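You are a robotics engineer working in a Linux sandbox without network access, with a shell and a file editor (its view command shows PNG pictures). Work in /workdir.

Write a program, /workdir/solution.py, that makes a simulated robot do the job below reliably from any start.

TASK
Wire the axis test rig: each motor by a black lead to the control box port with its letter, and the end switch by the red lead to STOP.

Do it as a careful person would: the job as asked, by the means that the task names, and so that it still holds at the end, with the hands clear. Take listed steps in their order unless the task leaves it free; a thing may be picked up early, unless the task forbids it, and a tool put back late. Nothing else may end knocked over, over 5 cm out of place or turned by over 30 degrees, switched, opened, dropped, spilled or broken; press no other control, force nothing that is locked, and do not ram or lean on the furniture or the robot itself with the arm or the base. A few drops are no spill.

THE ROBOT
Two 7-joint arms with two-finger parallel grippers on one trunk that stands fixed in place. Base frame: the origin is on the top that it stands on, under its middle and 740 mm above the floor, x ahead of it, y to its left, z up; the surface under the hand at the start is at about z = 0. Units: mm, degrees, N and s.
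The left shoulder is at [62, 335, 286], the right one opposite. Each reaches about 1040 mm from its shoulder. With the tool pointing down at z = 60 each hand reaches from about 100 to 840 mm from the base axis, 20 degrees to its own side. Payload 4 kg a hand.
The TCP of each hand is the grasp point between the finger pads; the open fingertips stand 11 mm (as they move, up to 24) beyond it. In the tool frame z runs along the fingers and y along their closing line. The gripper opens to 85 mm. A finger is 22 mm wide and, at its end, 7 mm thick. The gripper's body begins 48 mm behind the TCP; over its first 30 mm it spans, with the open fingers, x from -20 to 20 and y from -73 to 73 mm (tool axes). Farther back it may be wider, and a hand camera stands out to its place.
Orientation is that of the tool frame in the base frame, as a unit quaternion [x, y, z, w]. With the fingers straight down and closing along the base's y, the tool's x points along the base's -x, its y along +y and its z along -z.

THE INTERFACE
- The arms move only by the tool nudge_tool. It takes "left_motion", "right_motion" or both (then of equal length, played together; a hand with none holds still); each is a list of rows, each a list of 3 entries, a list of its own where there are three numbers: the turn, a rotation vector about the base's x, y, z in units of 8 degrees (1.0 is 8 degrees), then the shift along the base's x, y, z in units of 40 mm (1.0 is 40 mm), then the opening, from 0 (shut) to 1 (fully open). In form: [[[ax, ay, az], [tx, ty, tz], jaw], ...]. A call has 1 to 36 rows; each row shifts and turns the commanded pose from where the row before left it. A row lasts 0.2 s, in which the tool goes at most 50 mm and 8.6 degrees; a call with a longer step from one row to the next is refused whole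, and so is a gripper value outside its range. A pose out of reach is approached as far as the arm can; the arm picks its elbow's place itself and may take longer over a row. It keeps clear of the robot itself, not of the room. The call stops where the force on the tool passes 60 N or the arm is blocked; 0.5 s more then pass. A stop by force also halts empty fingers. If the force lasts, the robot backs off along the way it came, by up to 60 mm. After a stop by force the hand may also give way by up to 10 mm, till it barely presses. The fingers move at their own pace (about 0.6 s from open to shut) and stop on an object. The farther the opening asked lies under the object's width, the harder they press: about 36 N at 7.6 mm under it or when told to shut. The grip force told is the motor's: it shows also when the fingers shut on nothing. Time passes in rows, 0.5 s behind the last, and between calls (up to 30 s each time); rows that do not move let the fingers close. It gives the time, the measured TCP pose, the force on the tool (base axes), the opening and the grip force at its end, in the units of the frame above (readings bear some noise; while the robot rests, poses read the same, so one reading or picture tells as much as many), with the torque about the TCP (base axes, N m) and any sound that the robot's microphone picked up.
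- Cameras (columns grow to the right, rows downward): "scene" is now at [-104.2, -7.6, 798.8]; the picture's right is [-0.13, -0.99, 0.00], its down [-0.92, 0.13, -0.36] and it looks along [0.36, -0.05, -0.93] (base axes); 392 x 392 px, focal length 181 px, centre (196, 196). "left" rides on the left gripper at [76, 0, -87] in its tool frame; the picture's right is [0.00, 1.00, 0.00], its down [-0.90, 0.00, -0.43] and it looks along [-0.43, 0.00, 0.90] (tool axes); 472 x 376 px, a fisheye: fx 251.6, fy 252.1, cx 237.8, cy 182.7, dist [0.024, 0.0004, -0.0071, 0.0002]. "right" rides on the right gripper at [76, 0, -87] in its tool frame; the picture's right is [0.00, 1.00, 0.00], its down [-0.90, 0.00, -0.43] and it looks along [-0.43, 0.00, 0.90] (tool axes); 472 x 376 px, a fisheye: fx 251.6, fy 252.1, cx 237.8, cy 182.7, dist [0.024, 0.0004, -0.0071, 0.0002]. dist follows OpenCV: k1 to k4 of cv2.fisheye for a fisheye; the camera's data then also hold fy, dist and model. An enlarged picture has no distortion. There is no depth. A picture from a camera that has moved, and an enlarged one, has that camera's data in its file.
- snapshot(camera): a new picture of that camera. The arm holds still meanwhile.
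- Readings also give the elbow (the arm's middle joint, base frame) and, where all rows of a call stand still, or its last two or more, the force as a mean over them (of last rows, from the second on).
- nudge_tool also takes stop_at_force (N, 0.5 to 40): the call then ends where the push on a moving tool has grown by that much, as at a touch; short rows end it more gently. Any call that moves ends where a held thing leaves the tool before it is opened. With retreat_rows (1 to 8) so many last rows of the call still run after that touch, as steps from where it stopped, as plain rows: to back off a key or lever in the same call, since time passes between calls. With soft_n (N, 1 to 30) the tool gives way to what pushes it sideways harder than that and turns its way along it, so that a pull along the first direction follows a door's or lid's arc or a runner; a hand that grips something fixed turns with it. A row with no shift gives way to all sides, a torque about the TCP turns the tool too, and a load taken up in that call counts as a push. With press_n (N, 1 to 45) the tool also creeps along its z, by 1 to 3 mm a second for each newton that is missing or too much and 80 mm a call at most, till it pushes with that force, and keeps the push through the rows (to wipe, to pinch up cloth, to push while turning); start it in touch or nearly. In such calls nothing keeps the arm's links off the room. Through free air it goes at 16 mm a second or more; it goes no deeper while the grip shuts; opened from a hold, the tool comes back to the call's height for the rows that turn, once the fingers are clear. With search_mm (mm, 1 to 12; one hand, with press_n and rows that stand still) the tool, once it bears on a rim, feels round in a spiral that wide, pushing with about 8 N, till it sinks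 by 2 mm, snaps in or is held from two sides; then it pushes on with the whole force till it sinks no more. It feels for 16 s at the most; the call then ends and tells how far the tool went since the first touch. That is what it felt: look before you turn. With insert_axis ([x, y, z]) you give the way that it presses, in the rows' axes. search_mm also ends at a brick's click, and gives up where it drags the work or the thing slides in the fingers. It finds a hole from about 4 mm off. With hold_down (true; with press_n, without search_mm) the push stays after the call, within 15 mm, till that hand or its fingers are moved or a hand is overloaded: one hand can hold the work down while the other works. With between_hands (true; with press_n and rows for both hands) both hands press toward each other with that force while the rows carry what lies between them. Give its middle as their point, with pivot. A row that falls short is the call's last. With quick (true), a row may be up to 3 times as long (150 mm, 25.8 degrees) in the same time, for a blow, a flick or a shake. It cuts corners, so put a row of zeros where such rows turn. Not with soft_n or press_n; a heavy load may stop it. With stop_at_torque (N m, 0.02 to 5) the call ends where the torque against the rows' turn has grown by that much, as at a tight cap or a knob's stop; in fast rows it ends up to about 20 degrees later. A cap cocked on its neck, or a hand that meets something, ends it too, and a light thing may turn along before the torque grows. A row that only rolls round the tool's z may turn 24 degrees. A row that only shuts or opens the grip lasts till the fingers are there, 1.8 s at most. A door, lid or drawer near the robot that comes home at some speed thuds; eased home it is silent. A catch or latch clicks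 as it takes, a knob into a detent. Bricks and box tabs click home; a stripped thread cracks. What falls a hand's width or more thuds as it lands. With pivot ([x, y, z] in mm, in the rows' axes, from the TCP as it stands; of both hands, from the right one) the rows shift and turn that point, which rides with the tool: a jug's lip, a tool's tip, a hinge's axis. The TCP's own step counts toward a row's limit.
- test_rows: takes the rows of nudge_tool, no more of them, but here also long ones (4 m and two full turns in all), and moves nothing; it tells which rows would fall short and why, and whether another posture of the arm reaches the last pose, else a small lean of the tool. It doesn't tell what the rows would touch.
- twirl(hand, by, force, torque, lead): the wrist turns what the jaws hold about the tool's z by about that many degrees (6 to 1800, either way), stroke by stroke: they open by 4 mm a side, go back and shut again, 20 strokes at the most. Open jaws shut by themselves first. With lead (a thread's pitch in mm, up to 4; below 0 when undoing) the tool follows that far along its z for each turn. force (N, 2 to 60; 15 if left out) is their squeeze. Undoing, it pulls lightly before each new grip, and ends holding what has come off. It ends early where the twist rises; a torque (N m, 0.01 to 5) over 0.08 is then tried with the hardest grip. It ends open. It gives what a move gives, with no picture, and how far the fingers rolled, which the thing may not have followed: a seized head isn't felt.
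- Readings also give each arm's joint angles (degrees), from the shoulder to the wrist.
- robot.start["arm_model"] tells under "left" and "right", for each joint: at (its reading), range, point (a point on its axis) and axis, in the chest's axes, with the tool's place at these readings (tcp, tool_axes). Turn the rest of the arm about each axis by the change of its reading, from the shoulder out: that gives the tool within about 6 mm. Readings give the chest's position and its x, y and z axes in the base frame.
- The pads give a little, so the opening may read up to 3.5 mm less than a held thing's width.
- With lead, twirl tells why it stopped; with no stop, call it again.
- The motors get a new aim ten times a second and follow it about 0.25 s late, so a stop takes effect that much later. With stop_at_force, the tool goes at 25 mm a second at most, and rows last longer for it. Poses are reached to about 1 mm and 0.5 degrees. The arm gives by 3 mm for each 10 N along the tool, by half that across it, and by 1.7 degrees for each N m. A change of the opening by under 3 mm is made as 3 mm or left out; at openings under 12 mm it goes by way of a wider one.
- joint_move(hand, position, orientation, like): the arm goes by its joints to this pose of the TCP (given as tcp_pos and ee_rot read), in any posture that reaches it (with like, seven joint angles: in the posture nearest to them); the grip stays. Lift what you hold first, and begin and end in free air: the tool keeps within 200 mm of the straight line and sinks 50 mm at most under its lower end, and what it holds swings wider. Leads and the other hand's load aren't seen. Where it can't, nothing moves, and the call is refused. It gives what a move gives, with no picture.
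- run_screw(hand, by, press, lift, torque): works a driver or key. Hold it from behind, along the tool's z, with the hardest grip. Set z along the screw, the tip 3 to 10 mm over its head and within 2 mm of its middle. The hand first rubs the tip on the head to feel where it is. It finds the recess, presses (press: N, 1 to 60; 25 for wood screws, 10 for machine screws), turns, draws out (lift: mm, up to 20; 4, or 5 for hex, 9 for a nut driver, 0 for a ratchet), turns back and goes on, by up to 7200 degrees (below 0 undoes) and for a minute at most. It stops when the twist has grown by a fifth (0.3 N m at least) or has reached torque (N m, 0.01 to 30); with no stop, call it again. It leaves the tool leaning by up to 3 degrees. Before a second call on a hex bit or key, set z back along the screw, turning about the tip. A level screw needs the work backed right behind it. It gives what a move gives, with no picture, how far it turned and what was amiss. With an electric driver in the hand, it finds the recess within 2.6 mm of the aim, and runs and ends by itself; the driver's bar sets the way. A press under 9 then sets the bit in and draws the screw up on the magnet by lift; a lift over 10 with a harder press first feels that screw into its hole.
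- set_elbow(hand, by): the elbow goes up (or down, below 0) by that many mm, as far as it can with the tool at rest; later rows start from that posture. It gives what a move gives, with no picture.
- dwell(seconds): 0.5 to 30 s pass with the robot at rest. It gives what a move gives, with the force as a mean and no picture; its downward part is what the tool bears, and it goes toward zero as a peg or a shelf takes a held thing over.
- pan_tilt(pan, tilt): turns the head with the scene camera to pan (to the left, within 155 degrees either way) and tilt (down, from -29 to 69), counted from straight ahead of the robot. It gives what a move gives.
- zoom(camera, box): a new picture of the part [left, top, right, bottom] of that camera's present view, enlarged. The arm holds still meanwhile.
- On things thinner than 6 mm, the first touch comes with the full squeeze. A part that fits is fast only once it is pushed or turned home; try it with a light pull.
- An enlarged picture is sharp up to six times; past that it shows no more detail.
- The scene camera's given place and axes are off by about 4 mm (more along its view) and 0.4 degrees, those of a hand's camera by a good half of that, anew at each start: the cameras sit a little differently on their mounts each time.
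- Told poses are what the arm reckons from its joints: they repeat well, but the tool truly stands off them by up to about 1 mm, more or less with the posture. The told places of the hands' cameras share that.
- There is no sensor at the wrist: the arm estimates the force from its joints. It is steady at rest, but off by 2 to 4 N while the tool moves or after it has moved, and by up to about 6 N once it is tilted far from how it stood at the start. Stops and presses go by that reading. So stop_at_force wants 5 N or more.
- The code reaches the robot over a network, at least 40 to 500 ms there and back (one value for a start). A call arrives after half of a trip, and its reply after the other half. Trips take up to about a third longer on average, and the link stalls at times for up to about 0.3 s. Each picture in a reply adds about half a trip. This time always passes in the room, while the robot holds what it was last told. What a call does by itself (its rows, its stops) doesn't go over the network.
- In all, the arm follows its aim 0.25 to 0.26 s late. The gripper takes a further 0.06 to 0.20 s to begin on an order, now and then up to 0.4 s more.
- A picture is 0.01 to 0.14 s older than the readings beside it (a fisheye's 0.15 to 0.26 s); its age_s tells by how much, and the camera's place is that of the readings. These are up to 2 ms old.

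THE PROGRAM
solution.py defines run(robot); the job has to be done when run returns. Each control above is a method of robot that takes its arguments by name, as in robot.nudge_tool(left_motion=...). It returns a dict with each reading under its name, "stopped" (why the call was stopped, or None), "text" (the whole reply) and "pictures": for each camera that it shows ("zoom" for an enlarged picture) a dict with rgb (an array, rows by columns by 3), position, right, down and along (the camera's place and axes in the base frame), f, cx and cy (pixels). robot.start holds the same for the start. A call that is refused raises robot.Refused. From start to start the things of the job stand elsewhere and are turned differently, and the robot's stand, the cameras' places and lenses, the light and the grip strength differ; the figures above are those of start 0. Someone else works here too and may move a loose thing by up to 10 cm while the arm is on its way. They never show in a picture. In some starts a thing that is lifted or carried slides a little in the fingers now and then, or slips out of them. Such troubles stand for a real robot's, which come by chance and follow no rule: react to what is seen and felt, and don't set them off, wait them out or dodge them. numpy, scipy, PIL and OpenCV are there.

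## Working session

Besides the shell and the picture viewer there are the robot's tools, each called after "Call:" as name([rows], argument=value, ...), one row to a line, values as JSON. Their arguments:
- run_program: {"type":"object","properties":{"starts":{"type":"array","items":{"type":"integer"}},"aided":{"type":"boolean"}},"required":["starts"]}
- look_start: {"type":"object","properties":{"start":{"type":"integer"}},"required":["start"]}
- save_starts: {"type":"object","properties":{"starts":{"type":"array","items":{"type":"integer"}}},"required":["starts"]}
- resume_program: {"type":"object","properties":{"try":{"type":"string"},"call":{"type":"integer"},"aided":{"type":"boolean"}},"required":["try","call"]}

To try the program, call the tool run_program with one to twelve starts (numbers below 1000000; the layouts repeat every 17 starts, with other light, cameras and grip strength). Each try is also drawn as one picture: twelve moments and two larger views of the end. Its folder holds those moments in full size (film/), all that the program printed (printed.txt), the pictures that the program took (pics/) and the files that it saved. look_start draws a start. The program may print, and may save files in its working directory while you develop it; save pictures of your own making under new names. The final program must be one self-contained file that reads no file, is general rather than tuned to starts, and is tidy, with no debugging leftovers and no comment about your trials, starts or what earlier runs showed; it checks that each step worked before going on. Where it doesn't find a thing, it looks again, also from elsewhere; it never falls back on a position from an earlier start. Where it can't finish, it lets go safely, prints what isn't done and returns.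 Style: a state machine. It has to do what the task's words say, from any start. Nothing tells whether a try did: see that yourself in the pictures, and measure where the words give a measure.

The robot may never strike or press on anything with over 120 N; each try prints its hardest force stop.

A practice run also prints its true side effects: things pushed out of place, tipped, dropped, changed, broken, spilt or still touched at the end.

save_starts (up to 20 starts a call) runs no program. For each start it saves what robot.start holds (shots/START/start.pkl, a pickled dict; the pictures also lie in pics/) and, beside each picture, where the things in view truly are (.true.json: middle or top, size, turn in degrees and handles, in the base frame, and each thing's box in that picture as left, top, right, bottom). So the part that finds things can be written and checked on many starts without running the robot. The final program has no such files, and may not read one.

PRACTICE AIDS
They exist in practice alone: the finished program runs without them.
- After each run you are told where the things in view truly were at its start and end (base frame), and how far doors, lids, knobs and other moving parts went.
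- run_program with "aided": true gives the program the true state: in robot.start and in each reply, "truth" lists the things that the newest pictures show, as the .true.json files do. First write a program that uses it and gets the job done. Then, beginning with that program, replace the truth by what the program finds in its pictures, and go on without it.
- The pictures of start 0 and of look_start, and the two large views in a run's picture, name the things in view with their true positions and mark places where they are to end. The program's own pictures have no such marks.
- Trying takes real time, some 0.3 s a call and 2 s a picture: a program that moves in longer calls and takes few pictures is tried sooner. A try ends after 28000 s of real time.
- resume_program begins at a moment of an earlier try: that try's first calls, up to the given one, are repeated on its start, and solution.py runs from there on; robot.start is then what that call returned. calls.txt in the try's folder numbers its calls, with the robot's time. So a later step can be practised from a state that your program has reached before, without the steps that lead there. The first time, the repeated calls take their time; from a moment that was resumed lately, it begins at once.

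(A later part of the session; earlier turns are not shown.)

Call:
run_program(starts=[119,136,120,137,121,138,128,145,126,122,123])

```text
start 119: the program ran to its end; ended at 1921 s after 850 calls; force stops 0; side effects: none; picture: runs/036_start119/film.png
truly, at the start (base frame, mm): black motor lead middle [63.0, -110.0, 11.0]; motor plug middle [75.0, -208.0, 6.0], turned -15.0 degrees; black motor lead middle [5.0, -199.0, 14.0]; black motor lead middle [419.0, 231.0, 6.0]; motor plug middle [342.0, 173.0, 6.0], turned 161.0 degrees; motor plug middle [323.0, 209.0, 6.0], turned 161.0 degrees; red switch lead middle [178.0, -171.0, 13.0]; switch plug middle [164.0, -193.0, 6.0], turned 71.0 degrees; switch plug middle [126.0, -181.0, 6.0], turned 27.0 degrees; axis test rig middle [354.0, -158.0, 34.0], turned 101.0 degrees; yellow towel middle [253.0, -606.0, 19.0], its own corners [[196.0, -553.0, 1.0], [156.0, -627.0, 1.0], [375.0, -639.0, 1.0], [322.0, -476.0, 1.0]], 27% lying open
truly, at the end (base frame, mm): black motor lead middle [344.0, -165.0, 93.0]; motor plug middle [305.0, -259.0, 67.0], turned -78.0 degrees; motor plug middle [351.0, -49.0, 79.0], turned 103.0 degrees; black motor lead middle [313.0, -243.0, 125.0]; motor plug middle [393.0, -261.0, 79.0], turned -79.0 degrees; motor plug middle [293.0, -201.0, 67.0], turned -80.0 degrees; black motor lead middle [355.0, -166.0, 84.0]; motor plug middle [282.0, -142.0, 67.0], turned 99.0 degrees; motor plug middle [365.0, -119.0, 79.0], turned -78.0 degrees; red switch lead middle [311.0, -112.0, 79.0]; switch plug middle [270.0, -83.0, 67.0], turned 100.0 degrees; switch plug middle [388.0, -188.0, 61.0], turned -78.0 degrees; folded orange t-shirt middle [400.0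, 613.0, 31.0], turned 91.0 degrees; folded orange t-shirt middle [395.0, 607.0, 10.0], turned 89.0 degrees; orange t-shirt middle [255.0, 393.0, 30.0], its own corners (two of the hem, then the upper outer ends) [[234.0, 316.0, 2.0], [284.0, 382.0, 5.0], [341.0, 381.0, 1.0], [166.0, 338.0, 1.0]], the middle of its top edge [280.0, 492.0, 9.0], 18% lying open; yellow towel middle [253.0, -606.0, 19.0], its own corners [[196.0, -553.0, 1.0], [156.0, -627.0, 1.0], [375.0, -639.0, 1.0], [322.0, -476.0, 1.0]], 27% lying open
All leads are wired.
cpu 201.4 calls 850 MB 373

start 136: the program ran to its end; ended at 2864 s after 1270 calls; force stops 0; side effects: none; picture: runs/036_start136/film.png
truly, at the start (base frame, mm): black motor lead middle [63.0, -110.0, 11.0]; motor plug middle [75.0, -208.0, 6.0], turned -15.0 degrees; motor plug middle [35.0, -203.0, 6.0], turned 79.0 degrees; black motor lead middle [5.0, -199.0, 14.0]; black motor lead middle [419.0, 231.0, 6.0]; motor plug middle [342.0, 173.0, 6.0], turned 161.0 degrees; motor plug middle [323.0, 209.0, 6.0], turned 161.0 degrees; red switch lead middle [178.0, -171.0, 13.0]; switch plug middle [164.0, -193.0, 6.0], turned 71.0 degrees; switch plug middle [126.0, -181.0, 6.0], turned 27.0 degrees; axis test rig middle [354.0, -158.0, 34.0], turned 101.0 degrees
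truly, at the end (base frame, mm): black motor lead middle [357.0, -161.0, 94.0]; motor plug middle [304.0, -256.0, 67.0], turned -78.0 degrees; motor plug middle [353.0, -45.0, 79.0], turned 102.0 degrees; black motor lead middle [385.0, -191.0, 94.0]; motor plug middle [391.0, -258.0, 79.0], turned 100.0 degrees; motor plug middle [294.0, -196.0, 67.0], turned -80.0 degrees; black motor lead middle [328.0, -141.0, 72.0]; motor plug middle [282.0, -138.0, 67.0], turned 98.0 degrees; motor plug middle [365.0, -116.0, 79.0], turned 100.0 degrees; red switch lead middle [356.0, -121.0, 96.0]; switch plug middle [389.0, -185.0, 61.0], turned 100.0 degrees; switch plug middle [270.0, -79.0, 68.0], turned 100.0 degrees; folded orange t-shirt middle [401.0, 613.0, 31.0], turned 91.0 degrees; folded orange t-shirt middle [395.0, 606.0, 10.0], turned 89.0 degrees; orange t-shirt middle [256.0, 393.0, 30.0], its own corners (two of the hem, then the upper outer ends) [[235.0, 316.0, 2.0], [284.0, 382.0, 5.0], [341.0, 381.0, 1.0], [166.0, 338.0, 1.0]], the middle of its top edge [280.0, 491.0, 9.0], 18% lying open; yellow towel middle [253.0, -606.0, 19.0], its own corners [[196.0, -553.0, 1.0], [156.0, -627.0, 1.0], [375.0, -639.0, 1.0], [322.0, -476.0, 1.0]], 27% lying open
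trail: there is no place that the left arm can get to
hand_over: the plug slipped out of the fingers
hand_over: the plug is not to be made out in the fingers
lay_down: the right arm did not arrive (stopped in row 15 (right hand): the force on the tool changed by as much as was asked; the commanded pose now lies on the row's line, as far along as the tool got)
lay_down: the right arm did not arrive (stopped in row 2 (right hand): the force on the tool changed by as much as was asked; the commanded pose now lies on the row's line, as far along as the tool got)
lay_down: the right arm did not arrive (stopped in row 2 (right hand): the force on the tool changed by as much as was asked; the commanded pose now lies on the row's line, as far along as the tool got)
pick_up: the left arm did not arrive (stopped in row 1 (left hand): the force on the tool changed by as much as was asked; the commanded pose now lies on the row's line, as far along as the tool got)
hand_over: the left arm did not arrive (out of reach)
hand_over: the plug has slid too far in the fingers
All leads are wired.
cpu 290.3 calls 1270 MB 367

start 120: the program ran to its end; ended at 2543 s after 1088 calls; force stops 0; side effects: none; picture: runs/036_start120/film.png
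truly, at the start (base frame, mm): black motor lead middle [49.0, 176.0, 17.0]; motor plug middle [77.0, 83.0, 6.0], turned -123.0 degrees; motor plug middle [38.0, 86.0, 6.0], turned 117.0 degrees; black motor lead middle [-31.0, 189.0, 17.0]; black motor lead middle [475.0, 512.0, 5.0]; motor plug middle [385.0, 477.0, 6.0], turned 145.0 degrees; motor plug middle [377.0, 515.0, 6.0], turned 149.0 degrees; red switch lead middle [173.0, 21.0, 11.0]; switch plug middle [156.0, -6.0, 6.0], turned 68.0 degrees; switch plug middle [118.0, 8.0, 6.0], turned 57.0 degrees; axis test rig middle [364.0, 182.0, 34.0], turned 112.0 degrees; orange t-shirt middle [256.0, 693.0, 30.0], its own corners (two of the hem, then the upper outer ends) [[235.0, 616.0, 2.0], [284.0, 682.0, 5.0], [341.0, 681.0, 1.0], [166.0, 638.0, 1.0]], the middle of its top edge [280.0, 791.0, 9.0], 18% lying open; yellow towel middle [253.0, -306.0, 19.0], its own corners [[196.0, -253.0, 1.0], [156.0, -327.0, 1.0], [375.0, -339.0, 1.0], [322.0, -176.0, 1.0]], 27% lying open
truly, at the end (base frame, mm): black motor lead middle [378.0, 132.0, 133.0]; motor plug middle [422.0, 88.0, 79.0], turned -67.0 degrees; motor plug middle [313.0, 129.0, 67.0], turned -67.0 degrees; black motor lead middle [342.0, 182.0, 104.0]; motor plug middle [341.0, 288.0, 79.0], turned -70.0 degrees; motor plug middle [335.0, 74.0, 67.0], turned 110.0 degrees; black motor lead middle [336.0, 259.0, 90.0]; motor plug middle [368.0, 222.0, 79.0], turned 112.0 degrees; motor plug middle [291.0, 185.0, 67.0], turned -66.0 degrees; red switch lead middle [352.0, 178.0, 102.0]; switch plug middle [404.0, 159.0, 61.0], turned 112.0 degrees; switch plug middle [268.0, 240.0, 67.0], turned -66.0 degrees; red fuse middle [272.0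, -518.0, 16.0], turned 90.0 degrees; blue fuse middle [272.0, -466.0, 16.0], turned 90.0 degrees; memory stick middle [232.0, -466.0, 28.0], turned 90.0 degrees; grey relay middle [232.0, -518.0, 23.0], turned 90.0 degrees
trail: there is no place that the right arm can get to
pinch: the right arm has no posture for this
All leads are wired.
cpu 220.3 calls 1088 MB 373

start 137: the program ran to its end; ended at 2961 s after 1142 calls; force stops 0; side effects: none; picture: runs/036_start137/film.png
truly, at the start (base frame, mm): black motor lead middle [49.0, 176.0, 17.0]; motor plug middle [77.0, 83.0, 6.0], turned -123.0 degrees; motor plug middle [38.0, 86.0, 6.0], turned 117.0 degrees; black motor lead middle [-31.0, 189.0, 17.0]; motor plug middle [-9.0, 95.0, 6.0], turned 10.0 degrees; motor plug middle [-49.0, 95.0, 6.0], turned -62.0 degrees; black motor lead middle [475.0, 512.0, 5.0]; motor plug middle [385.0, 477.0, 6.0], turned 145.0 degrees; motor plug middle [377.0, 515.0, 6.0], turned 149.0 degrees; red switch lead middle [173.0, 21.0, 11.0]; switch plug middle [156.0, -6.0, 6.0], turned 68.0 degrees; switch plug middle [118.0, 8.0, 6.0], turned 57.0 degrees; orange t-shirt middle [256.0, 693.0, 30.0], its own corners (two of the hem, then the upper outer ends) [[235.0, 616.0, 2.0], [284.0, 682.0, 5.0], [341.0, 681.0, 1.0], [166.0, 638.0, 1.0]], the middle of its top edge [280.0, 791.0, 9.0], 18% lying open; axis test rig middle [364.0, 182.0, 34.0], turned 112.0 degrees; folded orange t-shirt middle [401.0, 913.0, 31.0], turned 91.0 degrees; folded orange t-shirt middle [395.0, 906.0, 10.0], turned 89.0 degrees
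truly, at the end (base frame, mm): black motor lead middle [390.0, 141.0, 82.0]; motor plug middle [313.0, 132.0, 67.0], turned -66.0 degrees; motor plug middle [421.0, 91.0, 79.0], turned 110.0 degrees; black motor lead middle [365.0, 178.0, 97.0]; motor plug middle [342.0, 292.0, 79.0], turned -70.0 degrees; motor plug middle [335.0, 77.0, 67.0], turned 111.0 degrees; black motor lead middle [324.0, 270.0, 112.0]; motor plug middle [290.0, 189.0, 67.0], turned -68.0 degrees; motor plug middle [369.0, 226.0, 79.0], turned -69.0 degrees; red switch lead middle [318.0, 179.0, 78.0]; switch plug middle [404.0, 162.0, 61.0], turned -70.0 degrees; switch plug middle [268.0, 244.0, 68.0], turned -68.0 degrees; red fuse middle [272.0, -518.0, 16.0], turned 90.0 degrees; blue fuse middle [272.0, -466.0, 16.0], turned 90.0 degrees; memory stick middle [232.0, -466.0, 28.0], turned 90.0 degrees; grey relay middle [232.0, -518.0, 23.0], turned 90.0 degrees
pick_up: the left arm did not arrive (stopped in row 2 (left hand): the held thing left the tool; the commanded pose is now the measured one)
insert: the plug does not go in
pinch: the right arm has no posture for this
All leads are wired.
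cpu 252.7 calls 1142 MB 363

start 121: the program ran to its end; ended at 2107 s after 885 calls; force stops 0; side effects: none; picture: runs/036_start121/film.png
truly, at the start (base frame, mm): black motor lead middle [78.0, -122.0, 21.0]; motor plug middle [77.0, -150.0, 6.0], turned 103.0 degrees; motor plug middle [38.0, -160.0, 6.0], turned -45.0 degrees; black motor lead middle [-61.0, -150.0, 6.0]; motor plug middle [-10.0, -233.0, 6.0], turned -116.0 degrees; motor plug middle [-47.0, -248.0, 6.0], turned -115.0 degrees; black motor lead middle [360.0, 83.0, 4.0]; motor plug middle [273.0, 127.0, 6.0], turned 97.0 degrees; motor plug middle [297.0, 158.0, 6.0], turned 103.0 degrees; red switch lead middle [178.0, -135.0, 13.0]; switch plug middle [187.0, -223.0, 6.0], turned -26.0 degrees; switch plug middle [146.0, -221.0, 6.0], turned -168.0 degrees; axis test rig middle [356.0, -159.0, 34.0], turned 70.0 degrees
truly, at the end (base frame, mm): black motor lead middle [306.0, -217.0, 69.0]; motor plug middle [282.0, -164.0, 67.0], turned -108.0 degrees; motor plug middle [337.0, -267.0, 79.0], turned -108.0 degrees; black motor lead middle [303.0, -124.0, 100.0]; motor plug middle [409.0, -63.0, 79.0], turned -109.0 degrees; motor plug middle [262.0, -220.0, 67.0], turned 71.0 degrees; black motor lead middle [361.0, -177.0, 102.0]; motor plug middle [302.0, -108.0, 67.0], turned 69.0 degrees; motor plug middle [386.0, -132.0, 80.0], turned -110.0 degrees; red switch lead middle [375.0, -104.0, 119.0]; switch plug middle [323.0, -51.0, 67.0], turned 70.0 degrees; switch plug middle [371.0, -201.0, 61.0], turned -110.0 degrees; folded orange t-shirt middle [400.0, 613.0, 31.0], turned 91.0 degrees; folded orange t-shirt middle [395.0, 607.0, 10.0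], turned 89.0 degrees; orange t-shirt middle [255.0, 393.0, 30.0], its own corners (two of the hem, then the upper outer ends) [[234.0, 316.0, 2.0], [284.0, 382.0, 5.0], [341.0, 381.0, 1.0], [166.0, 338.0, 1.0]], the middle of its top edge [280.0, 492.0, 9.0], 18% lying open; yellow towel middle [253.0, -606.0, 19.0], its own corners [[196.0, -553.0, 1.0], [156.0, -627.0, 1.0], [375.0, -639.0, 1.0], [322.0, -476.0, 1.0]], 27% lying open
no way for the right arm: it found no way there; nothing moved
trail: there is no place that the left arm can get to
All leads are wired.
cpu 216.8 calls 885 MB 373

start 138: the program ran to its end; ended at 2045 s after 818 calls; force stops 0; side effects: none; picture: runs/036_start138/film.png
truly, at the start (base frame, mm): black motor lead middle [78.0, -122.0, 21.0]; motor plug middle [77.0, -150.0, 6.0], turned 103.0 degrees; black motor lead middle [-61.0, -150.0, 6.0]; black motor lead middle [360.0, 83.0, 4.0]; motor plug middle [273.0, 127.0, 6.0], turned 97.0 degrees; motor plug middle [297.0, 158.0, 6.0], turned 103.0 degrees; red switch lead middle [178.0, -135.0, 13.0]; switch plug middle [187.0, -223.0, 6.0], turned -26.0 degrees; switch plug middle [146.0, -221.0, 6.0], turned -168.0 degrees; yellow towel middle [253.0, -606.0, 19.0], its own corners [[196.0, -553.0, 1.0], [156.0, -627.0, 1.0], [375.0, -639.0, 1.0], [322.0, -476.0, 1.0]], 27% lying open; axis test rig middle [356.0, -159.0, 34.0], turned 70.0 degrees; blue fuse middle [272.0, -766.0, 16.0], turned 90.0 degrees; memory stick middle [232.0, -766.0, 28.0], turned 90.0 degrees
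truly, at the end (base frame, mm): black motor lead middle [295.0, -212.0, 116.0]; motor plug middle [282.0, -164.0, 67.0], turned 69.0 degrees; motor plug middle [337.0, -267.0, 79.0], turned 70.0 degrees; black motor lead middle [313.0, -116.0, 89.0]; motor plug middle [410.0, -63.0, 79.0], turned -108.0 degrees; motor plug middle [262.0, -220.0, 67.0], turned 71.0 degrees; black motor lead middle [362.0, -171.0, 95.0]; motor plug middle [303.0, -108.0, 67.0], turned 68.0 degrees; motor plug middle [384.0, -131.0, 79.0], turned -109.0 degrees; red switch lead middle [329.0, -137.0, 105.0]; switch plug middle [371.0, -202.0, 61.0], turned 70.0 degrees; switch plug middle [323.0, -51.0, 67.0], turned -110.0 degrees; folded orange t-shirt middle [401.0, 613.0, 31.0], turned 91.0 degrees; folded orange t-shirt middle [395.0, 606.0, 10.0], turned 89.0 degrees; orange t-shirt middle [255.0, 393.0, 30.0], its own corners (two of the hem, then the upper outer ends) [[235.0, 316.0, 2.0], [284.0, 382.0, 5.0], [341.0, 381.0, 1.0], [166.0, 338.0, 1.0]], the middle of its top edge [280.0, 491.0, 9.0], 18% lying open; yellow towel middle [253.0, -606.0, 19.0], its own corners [[196.0, -553.0, 1.0], [156.0, -627.0, 1.0], [375.0, -639.0, 1.0], [322.0, -476.0, 1.0]], 27% lying open
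All leads are wired.
cpu 204.0 calls 818 MB 393

start 128: the program ran to its end; ended at 5938 s after 2598 calls; force stops 0; side effects: rig was pushed out of place; rig lead stop b is still touched; picture: runs/036_start128/film.png
truly, at the start (base frame, mm): black motor lead middle [96.0, -166.0, 12.0]; motor plug middle [78.0, -221.0, 6.0], turned 74.0 degrees; motor plug middle [39.0, -212.0, 6.0], turned 169.0 degrees; black motor lead middle [-27.0, -183.0, 16.0]; black motor lead middle [309.0, 166.0, 15.0]; motor plug middle [228.0, 121.0, 6.0], turned 151.0 degrees; motor plug middle [211.0, 157.0, 6.0], turned 122.0 degrees; red switch lead middle [165.0, -211.0, 17.0]; switch plug middle [162.0, -260.0, 6.0], turned -14.0 degrees; switch plug middle [122.0, -254.0, 6.0], turned -145.0 degrees; axis test rig middle [345.0, -158.0, 34.0], turned 119.0 degrees; yellow towel middle [253.0, -606.0, 19.0], its own corners [[196.0, -553.0, 1.0], [156.0, -627.0, 1.0], [375.0, -639.0, 1.0], [322.0, -476.0, 1.0]], 27% lying open
truly, at the end (base frame, mm): black motor lead middle [350.0, -402.0, 125.0]; motor plug middle [293.0, -409.0, 68.0], turned 159.0 degrees; motor plug middle [394.0, -357.0, 79.0], turned 160.0 degrees; black motor lead middle [368.0, -319.0, 92.0]; motor plug middle [349.0, -430.0, 67.0], turned -20.0 degrees; motor plug middle [387.0, -233.0, 16.0], turned -155.0 degrees; black motor lead middle [310.0, -328.0, 107.0]; motor plug middle [261.0, -305.0, 80.0], turned -20.0 degrees; motor plug middle [237.0, -388.0, 68.0], turned 160.0 degrees; red switch lead middle [111.0, -375.0, 21.0]; switch plug middle [111.0, -350.0, 6.0], turned 172.0 degrees; switch plug middle [103.0, -298.0, 6.0], turned -64.0 degrees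; folded orange t-shirt middle [401.0, 613.0, 31.0], turned 91.0 degrees; folded orange t-shirt middle [395.0, 606.0, 10.0], turned 89.0 degrees; orange t-shirt middle [256.0, 393.0, 30.0], its own corners (two of the hem, then the upper outer ends) [[235.0, 316.0, 2.0], [284.0, 382.0, 5.0], [341.0, 381.0, 1.0], [166.0, 338.0, 1.0]], the middle of its top edge [280.0, 491.0, 9.0], 18% lying open; yellow towel middle [253.0, -606.0, 19.0], its own corners [[196.0, -553.0, 1.0], [156.0, -627.0, 1.0], [375.0, -639.0, 1.0], [322.0, -476.0, 1.0]], 27% lying open
left hand): the force on the tool changed by as much as was asked; the commanded pose now lies on the row's line, as far along as the tool got)
lay_down: the left arm did not arrive (stopped in row 2 (left hand): the force on the tool changed by as much as was asked; the commanded pose now lies on the row's line, as far along as the tool got)
lay_down: the left arm did not arrive (stopped in row 7 (left hand): the force on the tool changed by as much as was asked; the commanded pose now lies on the row's line, as far along as the tool got)
measure: the plug's outline is unclear
measure: the plug's outline is unclear
hand_over: the plug is not to be made out in the fingers
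carry: the arm can't take the plug to the socket
hand_over: the plug has slid too far in the fingers
carry: the arm can't take the plug to the socket
measure: the plug's outline is unclear
carry: the left arm did not arrive (stopped in row 20 (left hand): the force on the tool changed by as much as was asked; the commanded pose now lies on the row's line, as far along as the tool got)
carry: the arm can't take the plug to the socket
lay_down: there is no place that the left arm can get to
lay_down: there is no place that the left arm can get to
lay_down: there is no place that the left arm can get to
pick_up: the fingers closed to 0.0 mm, not on the plug alone
measure: there is no plug where one was seen
lay_down: the left arm did not arrive (stopped in row 16 (left hand): the force on the tool changed by as much as was asked; the commanded pose now lies on the row's line, as far along as the tool got)
lay_down: the left arm did not arrive (stopped in row 6 (left hand): the force on the tool changed by as much as was asked; the commanded pose now lies on the row's line, as far along as the tool got)
lay_down: the left arm did not arrive (stopped in row 4 (left hand): the force on the tool changed by as much as was asked; the commanded pose now lies on the row's line, as far along as the tool got)
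lay_down: the left arm did not arrive (stopped in row 4 (left hand): the force on the tool changed by as much as was asked; the commanded pose now lies on the row's line, as far along as the tool got)
lay_down: there is no place that the left arm can get to
lay_down: there is no place that the left arm can get to
lay_down: there is no place that the left arm can get to
lay_down: there is no place that the left arm can get to
Not done: 3 plugs are not in their sockets.
cpu 582.7 calls 2598 MB 481

start 145: the program ran to its end; ended at 3939 s after 1504 calls; force stops 0; side effects: none; picture: runs/036_start145/film.png
truly, at the start (base frame, mm): black motor lead middle [96.0, -166.0, 12.0]; motor plug middle [78.0, -221.0, 6.0], turned 74.0 degrees; motor plug middle [39.0, -212.0, 6.0], turned 169.0 degrees; black motor lead middle [-27.0, -183.0, 16.0]; black motor lead middle [309.0, 166.0, 15.0]; motor plug middle [228.0, 121.0, 6.0], turned 151.0 degrees; motor plug middle [211.0, 157.0, 6.0], turned 122.0 degrees; red switch lead middle [165.0, -211.0, 17.0]; switch plug middle [162.0, -260.0, 6.0], turned -14.0 degrees; switch plug middle [122.0, -254.0, 6.0], turned -145.0 degrees; yellow towel middle [253.0, -606.0, 19.0], its own corners [[196.0, -553.0, 1.0], [156.0, -627.0, 1.0], [375.0, -639.0, 1.0], [322.0, -476.0, 1.0]], 27% lying open; axis test rig middle [345.0, -158.0, 34.0], turned 119.0 degrees
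truly, at the end (base frame, mm): black motor lead middle [447.0, -96.0, 21.0]; motor plug middle [434.0, -76.0, 6.0], turned -68.0 degrees; motor plug middle [454.0, -142.0, 20.0], turned 113.0 degrees; black motor lead middle [336.0, -258.0, 122.0]; motor plug middle [299.0, -216.0, 67.0], turned -62.0 degrees; motor plug middle [412.0, -244.0, 79.0], turned -62.0 degrees; black motor lead middle [266.0, -108.0, 96.0]; motor plug middle [271.0, -164.0, 67.0], turned 117.0 degrees; motor plug middle [343.0, -118.0, 79.0], turned 120.0 degrees; red switch lead middle [165.0, -211.0, 17.0]; switch plug middle [162.0, -260.0, 6.0], turned -14.0 degrees; switch plug middle [122.0, -254.0, 6.0], turned -145.0 degrees; folded orange t-shirt middle [400.0, 613.0, 31.0], turned 91.0 degrees; folded orange t-shirt middle [395.0, 607.0, 10.0], turned 89.0 degrees; orange t-shirt middle [255.0, 393.0, 30.0], its own corners (two of the hem, then the upper outer ends) [[234.0, 316.0, 2.0], [284.0, 382.0, 5.0], [341.0, 381.0, 1.0], [166.0, 338.0, 1.0]], the middle of its top edge [280.0, 492.0, 9.0], 18% lying open; yellow towel middle [253.0, -606.0, 19.0], its own corners [[196.0, -553.0, 1.0], [156.0, -627.0, 1.0], [375.0, -639.0, 1.0], [322.0, -476.0, 1.0]], 27% lying open
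pinch: the right arm did not arrive (stopped in row 3 (right hand): the force on the tool changed by as much as was asked; the commanded pose now lies on the row's line, as far along as the tool got)
trail: there is no place that the left arm can get to
aim_plug: the plug is not to be made out in the fingers
hand_over: the fingers closed to 18.0 mm, not on the plug alone
pick_up: the fingers closed to 19.2 mm, not on the plug alone
insert: the plug does not go in
find_none: no white plug is to be had
find_none: no white plug is to be had
find_none: no white plug is to be had
find_none: no white plug is to be had
measure: there is no plug where one was seen
pick_up: the fingers came down on something
find_none: no white plug is to be had
find_none: no white plug is to be had
Not done: 4 plugs are not in their sockets.
cpu 334.5 calls 1504 MB 379

start 126: the program ran to its end; ended at 2024 s after 998 calls; force stops 0; side effects: none; picture: runs/036_start126/film.png
truly, at the start (base frame, mm): black motor lead middle [450.0, 257.0, 15.0]; motor plug middle [441.0, 325.0, 6.0], turned -158.0 degrees; motor plug middle [481.0, 328.0, 6.0], turned -60.0 degrees; black motor lead middle [573.0, 120.0, 4.0]; motor plug middle [514.0, 197.0, 6.0], turned 72.0 degrees; motor plug middle [549.0, 216.0, 6.0], turned 80.0 degrees; black motor lead middle [0.0, -119.0, 12.0]; motor plug middle [77.0, -162.0, 6.0], turned 16.0 degrees; motor plug middle [54.0, -196.0, 6.0], turned -90.0 degrees; red switch lead middle [363.0, 201.0, 10.0]; switch plug middle [303.0, 266.0, 6.0], turned -72.0 degrees; switch plug middle [341.0, 279.0, 6.0], turned 110.0 degrees; axis test rig middle [178.0, 52.0, 34.0], turned -83.0 degrees; orange t-shirt middle [245.0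, -393.0, 30.0], its own corners (two of the hem, then the upper outer ends) [[266.0, -316.0, 2.0], [216.0, -382.0, 5.0], [159.0, -381.0, 1.0], [334.0, -338.0, 1.0]], the middle of its top edge [220.0, -491.0, 9.0], 18% lying open
truly, at the end (base frame, mm): black motor lead middle [193.0, 62.0, 94.0]; motor plug middle [250.0, 31.0, 67.0], turned 99.0 degrees; motor plug middle [165.0, 15.0, 79.0], turned 98.0 degrees; black motor lead middle [175.0, 88.0, 109.0]; motor plug middle [242.0, 91.0, 67.0], turned -85.0 degrees; motor plug middle [147.0, 158.0, 79.0], turned -83.0 degrees; black motor lead middle [202.0, 53.0, 105.0]; motor plug middle [234.0, 150.0, 67.0], turned 95.0 degrees; motor plug middle [174.0, -57.0, 79.0], turned -85.0 degrees; red switch lead middle [223.0, 54.0, 116.0]; switch plug middle [146.0, 85.0, 61.0], turned 98.0 degrees; switch plug middle [256.0, -29.0, 68.0], turned -82.0 degrees; orange t-shirt middle [245.0, -393.0, 30.0], its own corners (two of the hem, then the upper outer ends) [[266.0, -316.0, 2.0], [216.0, -382.0, 5.0], [159.0, -381.0, 1.0], [334.0, -338.0, 1.0]], the middle of its top edge [220.0, -491.0, 9.0], 18% lying open; yellow towel middle [247.0, 606.0, 19.0], its own corners [[304.0, 553.0, 1.0], [344.0, 627.0, 1.0], [125.0, 639.0, 1.0], [177.0, 476.0, 1.0]], 27% lying open; orange terminal plug middle [312.0, 766.0, 18.0], turned -90.0 degrees; memory stick middle [268.0, 766.0, 28.0], turned -90.0 degrees
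pick_up: the right arm did not arrive (stopped in row 3 (right hand): the held thing left the tool; the commanded pose is now the measured one)
insert: the right arm did not arrive (out of reach)
All leads are wired.
cpu 246.7 calls 998 MB 378

start 122: the program ran to its end; ended at 2205 s after 921 calls; force stops 0; side effects: none; picture: runs/036_start122/film.png
truly, at the start (base frame, mm): black motor lead middle [466.0, -12.0, 5.0]; motor plug middle [424.0, 77.0, 6.0], turned 172.0 degrees; motor plug middle [463.0, 85.0, 6.0], turned 143.0 degrees; black motor lead middle [503.0, 7.0, 11.0]; motor plug middle [504.0, 106.0, 6.0], turned 124.0 degrees; motor plug middle [542.0, 95.0, 6.0], turned 117.0 degrees; black motor lead middle [6.0, -234.0, 5.0]; motor plug middle [84.0, -201.0, 6.0], turned 80.0 degrees; motor plug middle [101.0, -237.0, 6.0], turned 6.0 degrees; red switch lead middle [347.0, 47.0, 16.0]; switch plug middle [344.0, 131.0, 6.0], turned 177.0 degrees; switch plug middle [384.0, 127.0, 6.0], turned -5.0 degrees; axis test rig middle [196.0, 37.0, 34.0], turned -85.0 degrees; orange t-shirt middle [245.0, -493.0, 30.0], its own corners (two of the hem, then the upper outer ends) [[266.0, -416.0, 2.0], [216.0, -482.0, 5.0], [159.0, -481.0, 1.0], [334.0, -438.0, 1.0]], the middle of its top edge [220.0, -591.0, 9.0], 18% lying open
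truly, at the end (base frame, mm): black motor lead middle [181.0, -1.0, 80.0]; motor plug middle [266.0, 14.0, 67.0], turned -86.0 degrees; motor plug middle [180.0, -1.0, 81.0], turned 95.0 degrees; black motor lead middle [200.0, 80.0, 97.0]; motor plug middle [262.0, 74.0, 67.0], turned -86.0 degrees; motor plug middle [169.0, 144.0, 79.0], turned -84.0 degrees; black motor lead middle [232.0, 23.0, 89.0]; motor plug middle [189.0, -72.0, 80.0], turned 94.0 degrees; motor plug middle [256.0, 133.0, 67.0], turned 93.0 degrees; red switch lead middle [221.0, 23.0, 82.0]; switch plug middle [272.0, -46.0, 67.0], turned -83.0 degrees; switch plug middle [165.0, 70.0, 61.0], turned 95.0 degrees; orange t-shirt middle [245.0, -493.0, 30.0], its own corners (two of the hem, then the upper outer ends) [[266.0, -416.0, 2.0], [216.0, -482.0, 5.0], [159.0, -481.0, 1.0], [334.0, -438.0, 1.0]], the middle of its top edge [220.0, -591.0, 9.0], 18% lying open; yellow towel middle [247.0, 506.0, 19.0], its own corners [[304.0, 453.0, 1.0], [344.0, 527.0, 1.0], [125.0, 539.0, 1.0], [177.0, 376.0, 1.0]], 27% lying open; orange terminal plug middle [312.0, 666.0, 18.0], turned -90.0 degrees; memory stick middle [268.0, 666.0, 28.0], turned -90.0 degrees
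hand_over: the fingers closed to 13.6 mm, not on the plug alone
All leads are wired.
cpu 242.4 calls 921 MB 382

start 123: the program ran to its end; ended at 2483 s after 1176 calls; force stops 0; side effects: none; picture: runs/036_start123/film.png
truly, at the start (base frame, mm): black motor lead middle [435.0, 142.0, 8.0]; motor plug middle [416.0, 237.0, 6.0], turned 46.0 degrees; motor plug middle [456.0, 237.0, 6.0], turned 23.0 degrees; black motor lead middle [518.0, 123.0, 5.0]; motor plug middle [512.0, 220.0, 6.0], turned 37.0 degrees; motor plug middle [552.0, 215.0, 6.0], turned 41.0 degrees; black motor lead middle [-4.0, -225.0, 10.0]; motor plug middle [79.0, -215.0, 6.0], turned 67.0 degrees; motor plug middle [87.0, -255.0, 6.0], turned -13.0 degrees; red switch lead middle [403.0, 58.0, 9.0]; switch plug middle [355.0, 144.0, 6.0], turned -173.0 degrees; switch plug middle [394.0, 155.0, 6.0], turned 110.0 degrees; axis test rig middle [180.0, 6.0, 34.0], turned -93.0 degrees; orange t-shirt middle [245.0, -443.0, 30.0], its own corners (two of the hem, then the upper outer ends) [[266.0, -366.0, 2.0], [216.0, -432.0, 5.0], [159.0, -431.0, 1.0], [334.0, -388.0, 1.0]], the middle of its top edge [220.0, -541.0, 9.0], 18% lying open
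truly, at the end (base frame, mm): black motor lead middle [182.0, 42.0, 115.0]; motor plug middle [249.0, 33.0, 67.0], turned -94.0 degrees; motor plug middle [167.0, 115.0, 79.0], turned -93.0 degrees; black motor lead middle [203.0, 12.0, 97.0]; motor plug middle [160.0, -29.0, 79.0], turned 87.0 degrees; motor plug middle [246.0, -27.0, 67.0], turned -94.0 degrees; black motor lead middle [204.0, -13.0, 105.0]; motor plug middle [157.0, -102.0, 79.0], turned 87.0 degrees; motor plug middle [251.0, 92.0, 67.0], turned 87.0 degrees; red switch lead middle [200.0, -14.0, 133.0]; switch plug middle [244.0, -88.0, 67.0], turned 88.0 degrees; switch plug middle [153.0, 43.0, 61.0], turned 88.0 degrees; orange t-shirt middle [245.0, -443.0, 30.0], its own corners (two of the hem, then the upper outer ends) [[266.0, -366.0, 2.0], [216.0, -432.0, 5.0], [159.0, -431.0, 1.0], [334.0, -388.0, 1.0]], the middle of its top edge [220.0, -541.0, 9.0], 18% lying open; yellow towel middle [247.0, 556.0, 19.0], its own corners [[304.0, 503.0, 1.0], [344.0, 577.0, 1.0], [125.0, 589.0, 1.0], [177.0, 426.0, 1.0]], 27% lying open; orange terminal plug middle [312.0, 716.0, 18.0], turned -90.0 degrees; memory stick middle [268.0, 716.0, 28.0], turned -90.0 degrees
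measure: the plug's outline is unclear
pick_up: the fingers closed to 0.0 mm, not on the plug alone
pick_up: the fingers came down on something
pick_up: the fingers came down on something
pick_up: the fingers came down on something
pick_up: the fingers came down on something
pick_up: the fingers came down on something
All leads are wired.
cpu 276.9 calls 1176 MB 374
```

```bash
cd /workdir; ls runs | tail -13; cat dev/st.sh dev/ev.sh; ls runs/036_start128 | head -30
```

```text
034_start111
035_start111
036_start119
036_start120
036_start121
036_start122
036_start123
036_start126
036_start128
036_start136
036_start137
036_start138
036_start145
#!/bin/bash
# states of a run with call numbers
awk '/^  #/{n=substr($1,2)} /^STATE/{printf "%s:%s ",n,$2} /^>>/{printf "[%s] ",substr($0,4,60)} END{print ""}' /workdir/runs/$1/debug.txt | sed 's/hand_over/ho/g; s/survey/sv/g; s/[0-9]*:choose //g; s/[0-9]*:recover //g; s/aim_plug/aim/g; s/measure/me/g; s/pick_up/pu/g; s/present/pr/g; s/insert/in/g; s/release/rel/g'
#!/bin/bash
# events of a run between two calls
awk -v a=$2 -v b=$3 '/^  #/{n=substr($1,2)+0} n>=a && n<=b' /workdir/runs/$1/debug.txt | grep -v '^  #.*\(zoom\|dwell\|every row\)' | grep -v '^BOX\|^TARGET\|^STATE \(choose\|recover\|survey\)' | awk '/^  #/{ if ($0 ~ /stopped|heard|fall short/) print; next} {print}' | sed 's/np.float64//g; s/array//g; s/  */ /g' | cut -c1-${4:-190}
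calls.txt
debug.txt
film
film.png
fits.pkl
log.pkl
pics
printed.txt
solution.py
v000_61.jpg
v001_61.jpg
v002_69.jpg
v003_69.jpg
v004_91.jpg
v005_91.jpg
v006_111.jpg
v007_111.jpg
v008_119.jpg
v009_119.jpg
v010_138.jpg
v011_138.jpg
v012_144.jpg
v013_144.jpg
v014_153.jpg
v015_153.jpg
v016_170.jpg
v017_191.jpg
v018_191.jpg
v019_199.jpg
v020_199.jpg
```

View /workdir/runs/036_start128/film.png

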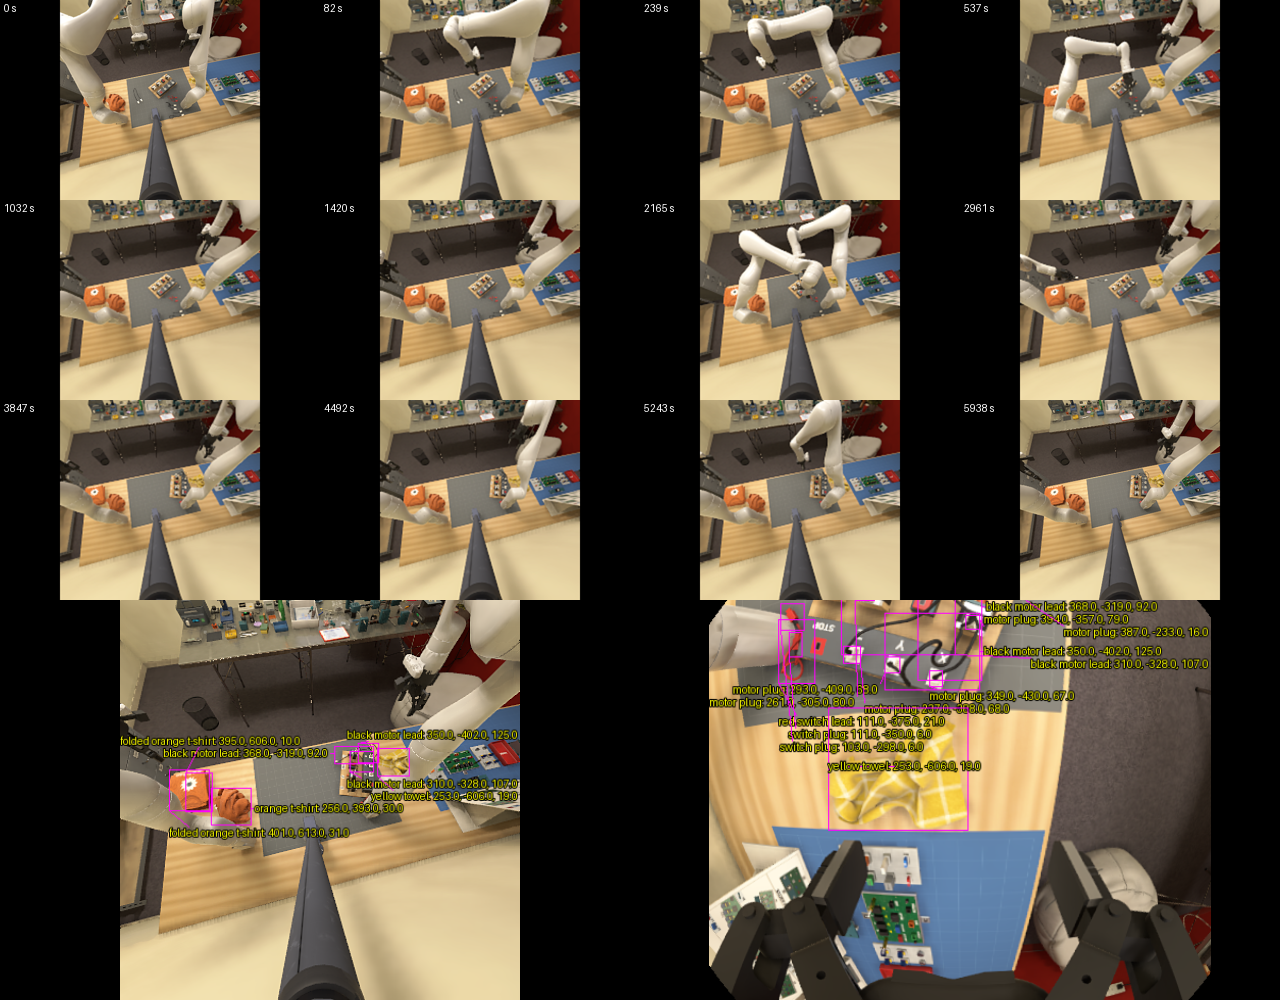

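```bash
cd /workdir; dev/st.sh 036_start128 | fold -w 4000; echo; grep -n "^BOX" runs/036_start128/debug.txt | cut -c1-120 | sed 's/np.float64//g; s/array//g; s/  */ /g' | tr '\n' ';' | cut -c1-3000
```

```text
:find_rig 54:sv 61:me 69:pu 82:pr 84:size_up 91:trail [trail: there is no place that the right arm can get to] 91:lay_down 102:sv 111:me 119:pu 129:pr 131:size_up 138:ho 159:carry 168:aim 171:in 177:rel 181:sv 191:me 199:pu 209:pr 211:ho 232:carry 234:aim 237:in 247:rel 251:sv 261:me 269:pu 279:pr 281:size_up 288:trail 290:pinch 301:pull 315:lay_down 324:sv 333:me 341:pu 351:pr 353:size_up 360:ho 380:carry 389:aim 392:sweep 395:aim 398:sweep 401:aim 404:in 410:rel 414:sv 424:search 459:fetch [fetch: the fingers missed the stray lead] 475:sv 482:me 490:pu 500:lay_down 510:sv 520:me 528:pu 541:lay_down 554:sv 564:search 601:fetch 609:lay_down 621:sv 630:me 638:pu [pu: the fingers closed to 0.0 mm, not on the plug alone] 659:sv 666:search 701:me 709:pu 719:pr 721:ho [ho: the plug slipped out of the fingers] 745:sv 752:search 789:me 797:pu 807:pr 809:ho 830:carry [carry: the left arm did not arrive (stopped in row 8 (left h] 833:lay_down 846:sv 856:me 864:pu 877:pr 879:ho [ho: the plug is not to be made out in the fingers] 891:lay_down 904:sv 913:me 921:pu 934:pr 936:ho [ho: the plug slipped out of the fingers] 962:sv 969:me 977:pu 990:pr 992:ho 1012:carry 1014:aim 1017:in 1036:regrip [regrip: the plug does not go in] 1054:lay_down 1065:sv 1074:me 1082:pu 1092:pr 1094:ho 1115:carry 1117:aim 1120:sweep 1123:aim 1126:sweep 1129:aim 1132:in 1146:rel 1150:sv 1160:me 1168:pu 1178:lay_down 1189:sv 1199:me 1207:pu 1220:pr 1222:size_up 1229:trail 1231:pinch 1242:pull 1256:lay_down 1267:sv 1277:me 1285:pu 1298:pr 1300:size_up 1307:ho 1327:carry 1337:aim 1340:in 1347:rel 1351:sv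 1361:me 1369:pu 1379:pr 1381:ho 1402:carry 1404:aim 1407:in 1422:aim 1425:sweep 1428:aim 1431:sweep 1434:aim 1437:sweep 1440:aim 1443:sweep 1446:aim 1449:in [in: the plug does not go in] 1471:lay_down [lay_down: the left arm did not arrive (stopped in row 10 (le] 1474:lay_down [lay_down: the left arm did not arrive (stopped in row 2 (lef] 1477:lay_down [lay_down: the left arm did not arrive (stopped in row 7 (lef] 1489:sv 1496:find_rig 1539:look_over 1546:search 1578:fetch 1585:lay_down 1596:sv 1606:search 1639:fetch 1647:lay_down 1658:sv 1668:me [me: the plug's outline is unclear] 1680:sv 1687:me [me: the plug's outline is unclear] 1699:sv 1706:search 1738:me 1746:pu 1756:pr 1758:ho [ho: the plug is not to be made out in the fingers] 1769:lay_down 1782:sv 1792:search 1826:me 1834:pu 1844:lay_down 1857:sv 1867:me 1875:pu 1888:pr 1890:ho 1909:carry [carry: the arm can't take the plug to the socket] 1909:lay_down 1919:sv 1929:me 1937:pu 1947:lay_down 1960:sv 1970:me 1978:pu 1988:pr 1990:ho [ho: the plug has slid too far in the fingers] 2001:lay_down 2014:sv 2024:me 2032:pu 2042:pr 2044:ho 2063:carry [carry: the arm can't take the plug to the socket] 2063:lay_down 2073:sv 2082:me [me: the plug's outline is unclear] 2095:sv 2102:me 2110:pu 2120:pr 2122:ho 2142:carry [carry: the left arm did not arrive (stopped in row 20 (left ] 2145:lay_down 2155:sv 2165:me 2173:pu 2183:pr 2185:ho 2204:carry [carry: the arm can't take the plug to the socket] 2204:lay_down [lay_down: there is no place that the left arm can get to] 2204:lay_down [lay_down: there is no place that the left arm can get to] 2204:lay_down [lay_down: there is no place that the left arm can get to] 2212:sv 2219:me 2227:pu 2237:lay_down 2250:sv 2260:me 2268:pu 2278:lay_down 2291:sv 2301:me 2310:pu [pu: the fingers closed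 to 0.0 mm, not on the plug alone] 2327:sv 2334:search 2363:me 2371:pu 2384:lay_down 2397:sv 2406:me [me: there is no plug where one was seen] 2419:sv 2426:me 2434:pu 2444:lay_down [lay_down: the left arm did not arrive (stopped in row 16 (le] 2447:lay_down [lay_down: the left arm did not arrive (stopped in row 6 (lef] 2449:lay_down [lay_down: the left arm did not arrive (stopped in row 4 (lef] 2451:lay_down [lay_down: the left arm did not arrive (stopped in row 4 (lef] 2467:sv 2474:search 2504:fetch 2512:lay_down 2525:sv 2535:search 2564:me 2572:pu 2582:lay_down [lay_down: there is no place that 
the left arm can get to] 2582:lay_down [lay_down: there is no place that the left arm can get to] 2582:lay_down [lay_down: there is no place that the left arm can get to] 2582:lay_down [lay_down: there is no place that the left arm can get to] 2591:sv [Not done: 3 plugs are not in their sockets.] [cpu 582.7 calls 2598 MB 481] 

74:BOX (([0.4, 2.3]), (-1.526041218745397));142:BOX (([0.4, 2.3]), (-1.526041218745397));251:BOX (([0.4, 2.3]), (-1.526041218745397));348:BOX (([1.1, 4.1]), (-2.5260412187454158));440:BOX (([1.1, 4.1]), (-2.5260412187454158));567:BOX (([3.1, 4.1]), (-2.5260412187454158));638:BOX (([1.1, 4.1]), (-2.5260412187454158));688:BOX (([2.4, 2.3]), (-1.526041218745397));745:BOX (([1.1, 4.1]), (-2.5260412187454158));825:BOX (([1.1, 4.1]), (-2.5260412187454158));873:BOX (([2.4, 2.3]), (-1.526041218745397));978:BOX (([0.4, 2.3]), (-1.526041218745397));1106:BOX (([3.1, 4.1]), (-2.5260412187454158));1181:BOX (([1.1, 4.1]), (-2.5260412187454158));1253:BOX (([3.1, 4.1]), (-2.5260412187454158));1408:BOX (([1.6, 0.5]), (-0.5260412187454123));1533:BOX (([2.4, 2.3]), (-1.526041218745397));1584:BOX (([1.6, 0.5]), (-0.5260412187454123));1682:BOX (([1.6, 0.5]), (-0.5260412187454123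));1796:BOX (([-0.1, -3. ]), (1.4739587812545885));2008:BOX (([ -59. , -171.5]), (-44.52604121874542));2134:BOX (([-1.2, 2.5]), (-1.4869652393421122));2210:BOX (([-1.2, 2.5]), (-1.4869652393421122));2239:BOX (([-1.2, 2.5]), (-1.4869652393421122));2268:BOX (([-1.2, 2.5]), (-1.4869652393421122));2375:BOX (([-1.2, 2.5]), (-1.4869652393421122));2466:BOX (([-1.2, 2.5]), (-1.4869652393421122));2548:BOX (([-1.2, 2.5]), (-1.4869652393421122));2602:BOX (([-1.2, 2.5]), (-1.4869652393421122));2675:BOX (([-1.2, 2.5]), (-1.4869652393421122));2753:BOX (([-1.2, 2.5]), (-1.4869652393421122));2783:BOX (([-1.2, 2.5]), (-1.4869652393421122));2866:BOX (([-1.2, 2.5]), (-1.4869652393421122));2947:BOX (([-1.2, 2.5]), (-1.4869652393421122));3001:BOX (([-1.2, 2.5]), (-1.4869652393421122));3055:BOX (([-1.2, 2.5]), (-1.4869652393421122));3100:BOX (([-1.2, 2.5]), (-1.4869652393421122));3188:BOX (([-1.2, 2.5]), (-1.4869652393421122));3218:BOX (([-1.2, 2.5]), (-1.4869652393421122));3289:BOX (([-2.5, 4.2]), (-3.48696523934211));3364:BOX (([-1.8, 4.3]), (-2.4869652393420982));3452:BOX (([-1.8, 4.3]), (-2.4869652393420982));
```

```bash
cd /workdir; dev/st.sh 036_start145 | fold -w 4000
```

```text
:find_rig 52:sv 59:me 67:pu 77:pr 80:size_up 87:ho 108:carry 117:aim 120:in 129:rel 133:sv 143:me 151:pu 161:pr 163:ho 184:carry 186:aim 189:in 196:rel 200:sv 210:me 218:pu 228:lay_down 239:sv 249:me 257:pu 267:pr 269:size_up 276:trail 278:pinch 289:pull 302:lay_down 313:sv 323:me 331:pu 344:pr 346:size_up 353:ho 373:carry 382:aim 385:in 391:rel 395:sv 405:me 413:pu 423:pr 425:ho 446:carry 448:aim 451:in 459:rel 463:sv 473:me 482:pu 492:lay_down 503:sv 513:me 521:pu 531:pr 533:size_up 540:trail 542:pinch 555:pull 561:pinch [pinch: the right arm did not arrive (stopped in row 3 (right] 578:lay_down 590:sv 600:me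 608:pu 618:pr 620:size_up 627:trail [trail: there is no place that the left arm can get to] 627:lay_down 637:sv 647:me 655:pu 665:pr 667:size_up 674:trail 676:pinch 687:pull 693:pinch 704:pull 712:pinch 723:pull 731:pinch 742:pull 755:lay_down 764:sv 774:me 782:pu 792:pr 794:size_up 801:ho 822:carry 831:aim 834:in 853:aim 856:sweep 859:aim 862:sweep 865:aim 868:sweep 871:aim 874:sweep 877:aim 880:in 898:aim [aim: the plug is not to be made out in the fingers] 901:lay_down 911:sv 921:me 929:pu 939:lay_down 949:sv 959:me 967:pu 977:pr 979:size_up 986:ho [ho: the fingers closed to 18.0 mm, not on the plug al] 1001:lay_down 1012:sv 1021:me 1029:pu [pu: the fingers closed to 19.2 mm, not on the plug alon] 1047:sv 1054:search 1082:me 1090:pu 1100:pr 1102:size_up 1109:ho 1130:carry 1139:aim 1142:in 1161:aim 1164:in [in: the plug does not go in] 1183:lay_down 1193:sv 1203:search 1229:find_none [find_none: no white plug is to be had] 1229:sv 1236:search 1262:find_none [find_none: no white plug is to be had] 1262:sv 1269:search 1296:find_none [find_none: no white plug is to be had] 1296:sv 1303:search 1331:find_none [find_none: no white plug is to be had] 1331:sv 1338:search 1364:me [me: there is no plug where one was seen] 1377:sv 1384:search 1411:me 1419:pu [pu: the fingers came down on something] 1436:sv 1443:search 1471:find_none [find_none: no white plug is to be had] 1471:sv 1478:search 1504:find_none [find_none: no white plug is to be had] [Not done: 4 plugs are not in their sockets.] [cpu 334.5 calls 1504 MB 379] 
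```

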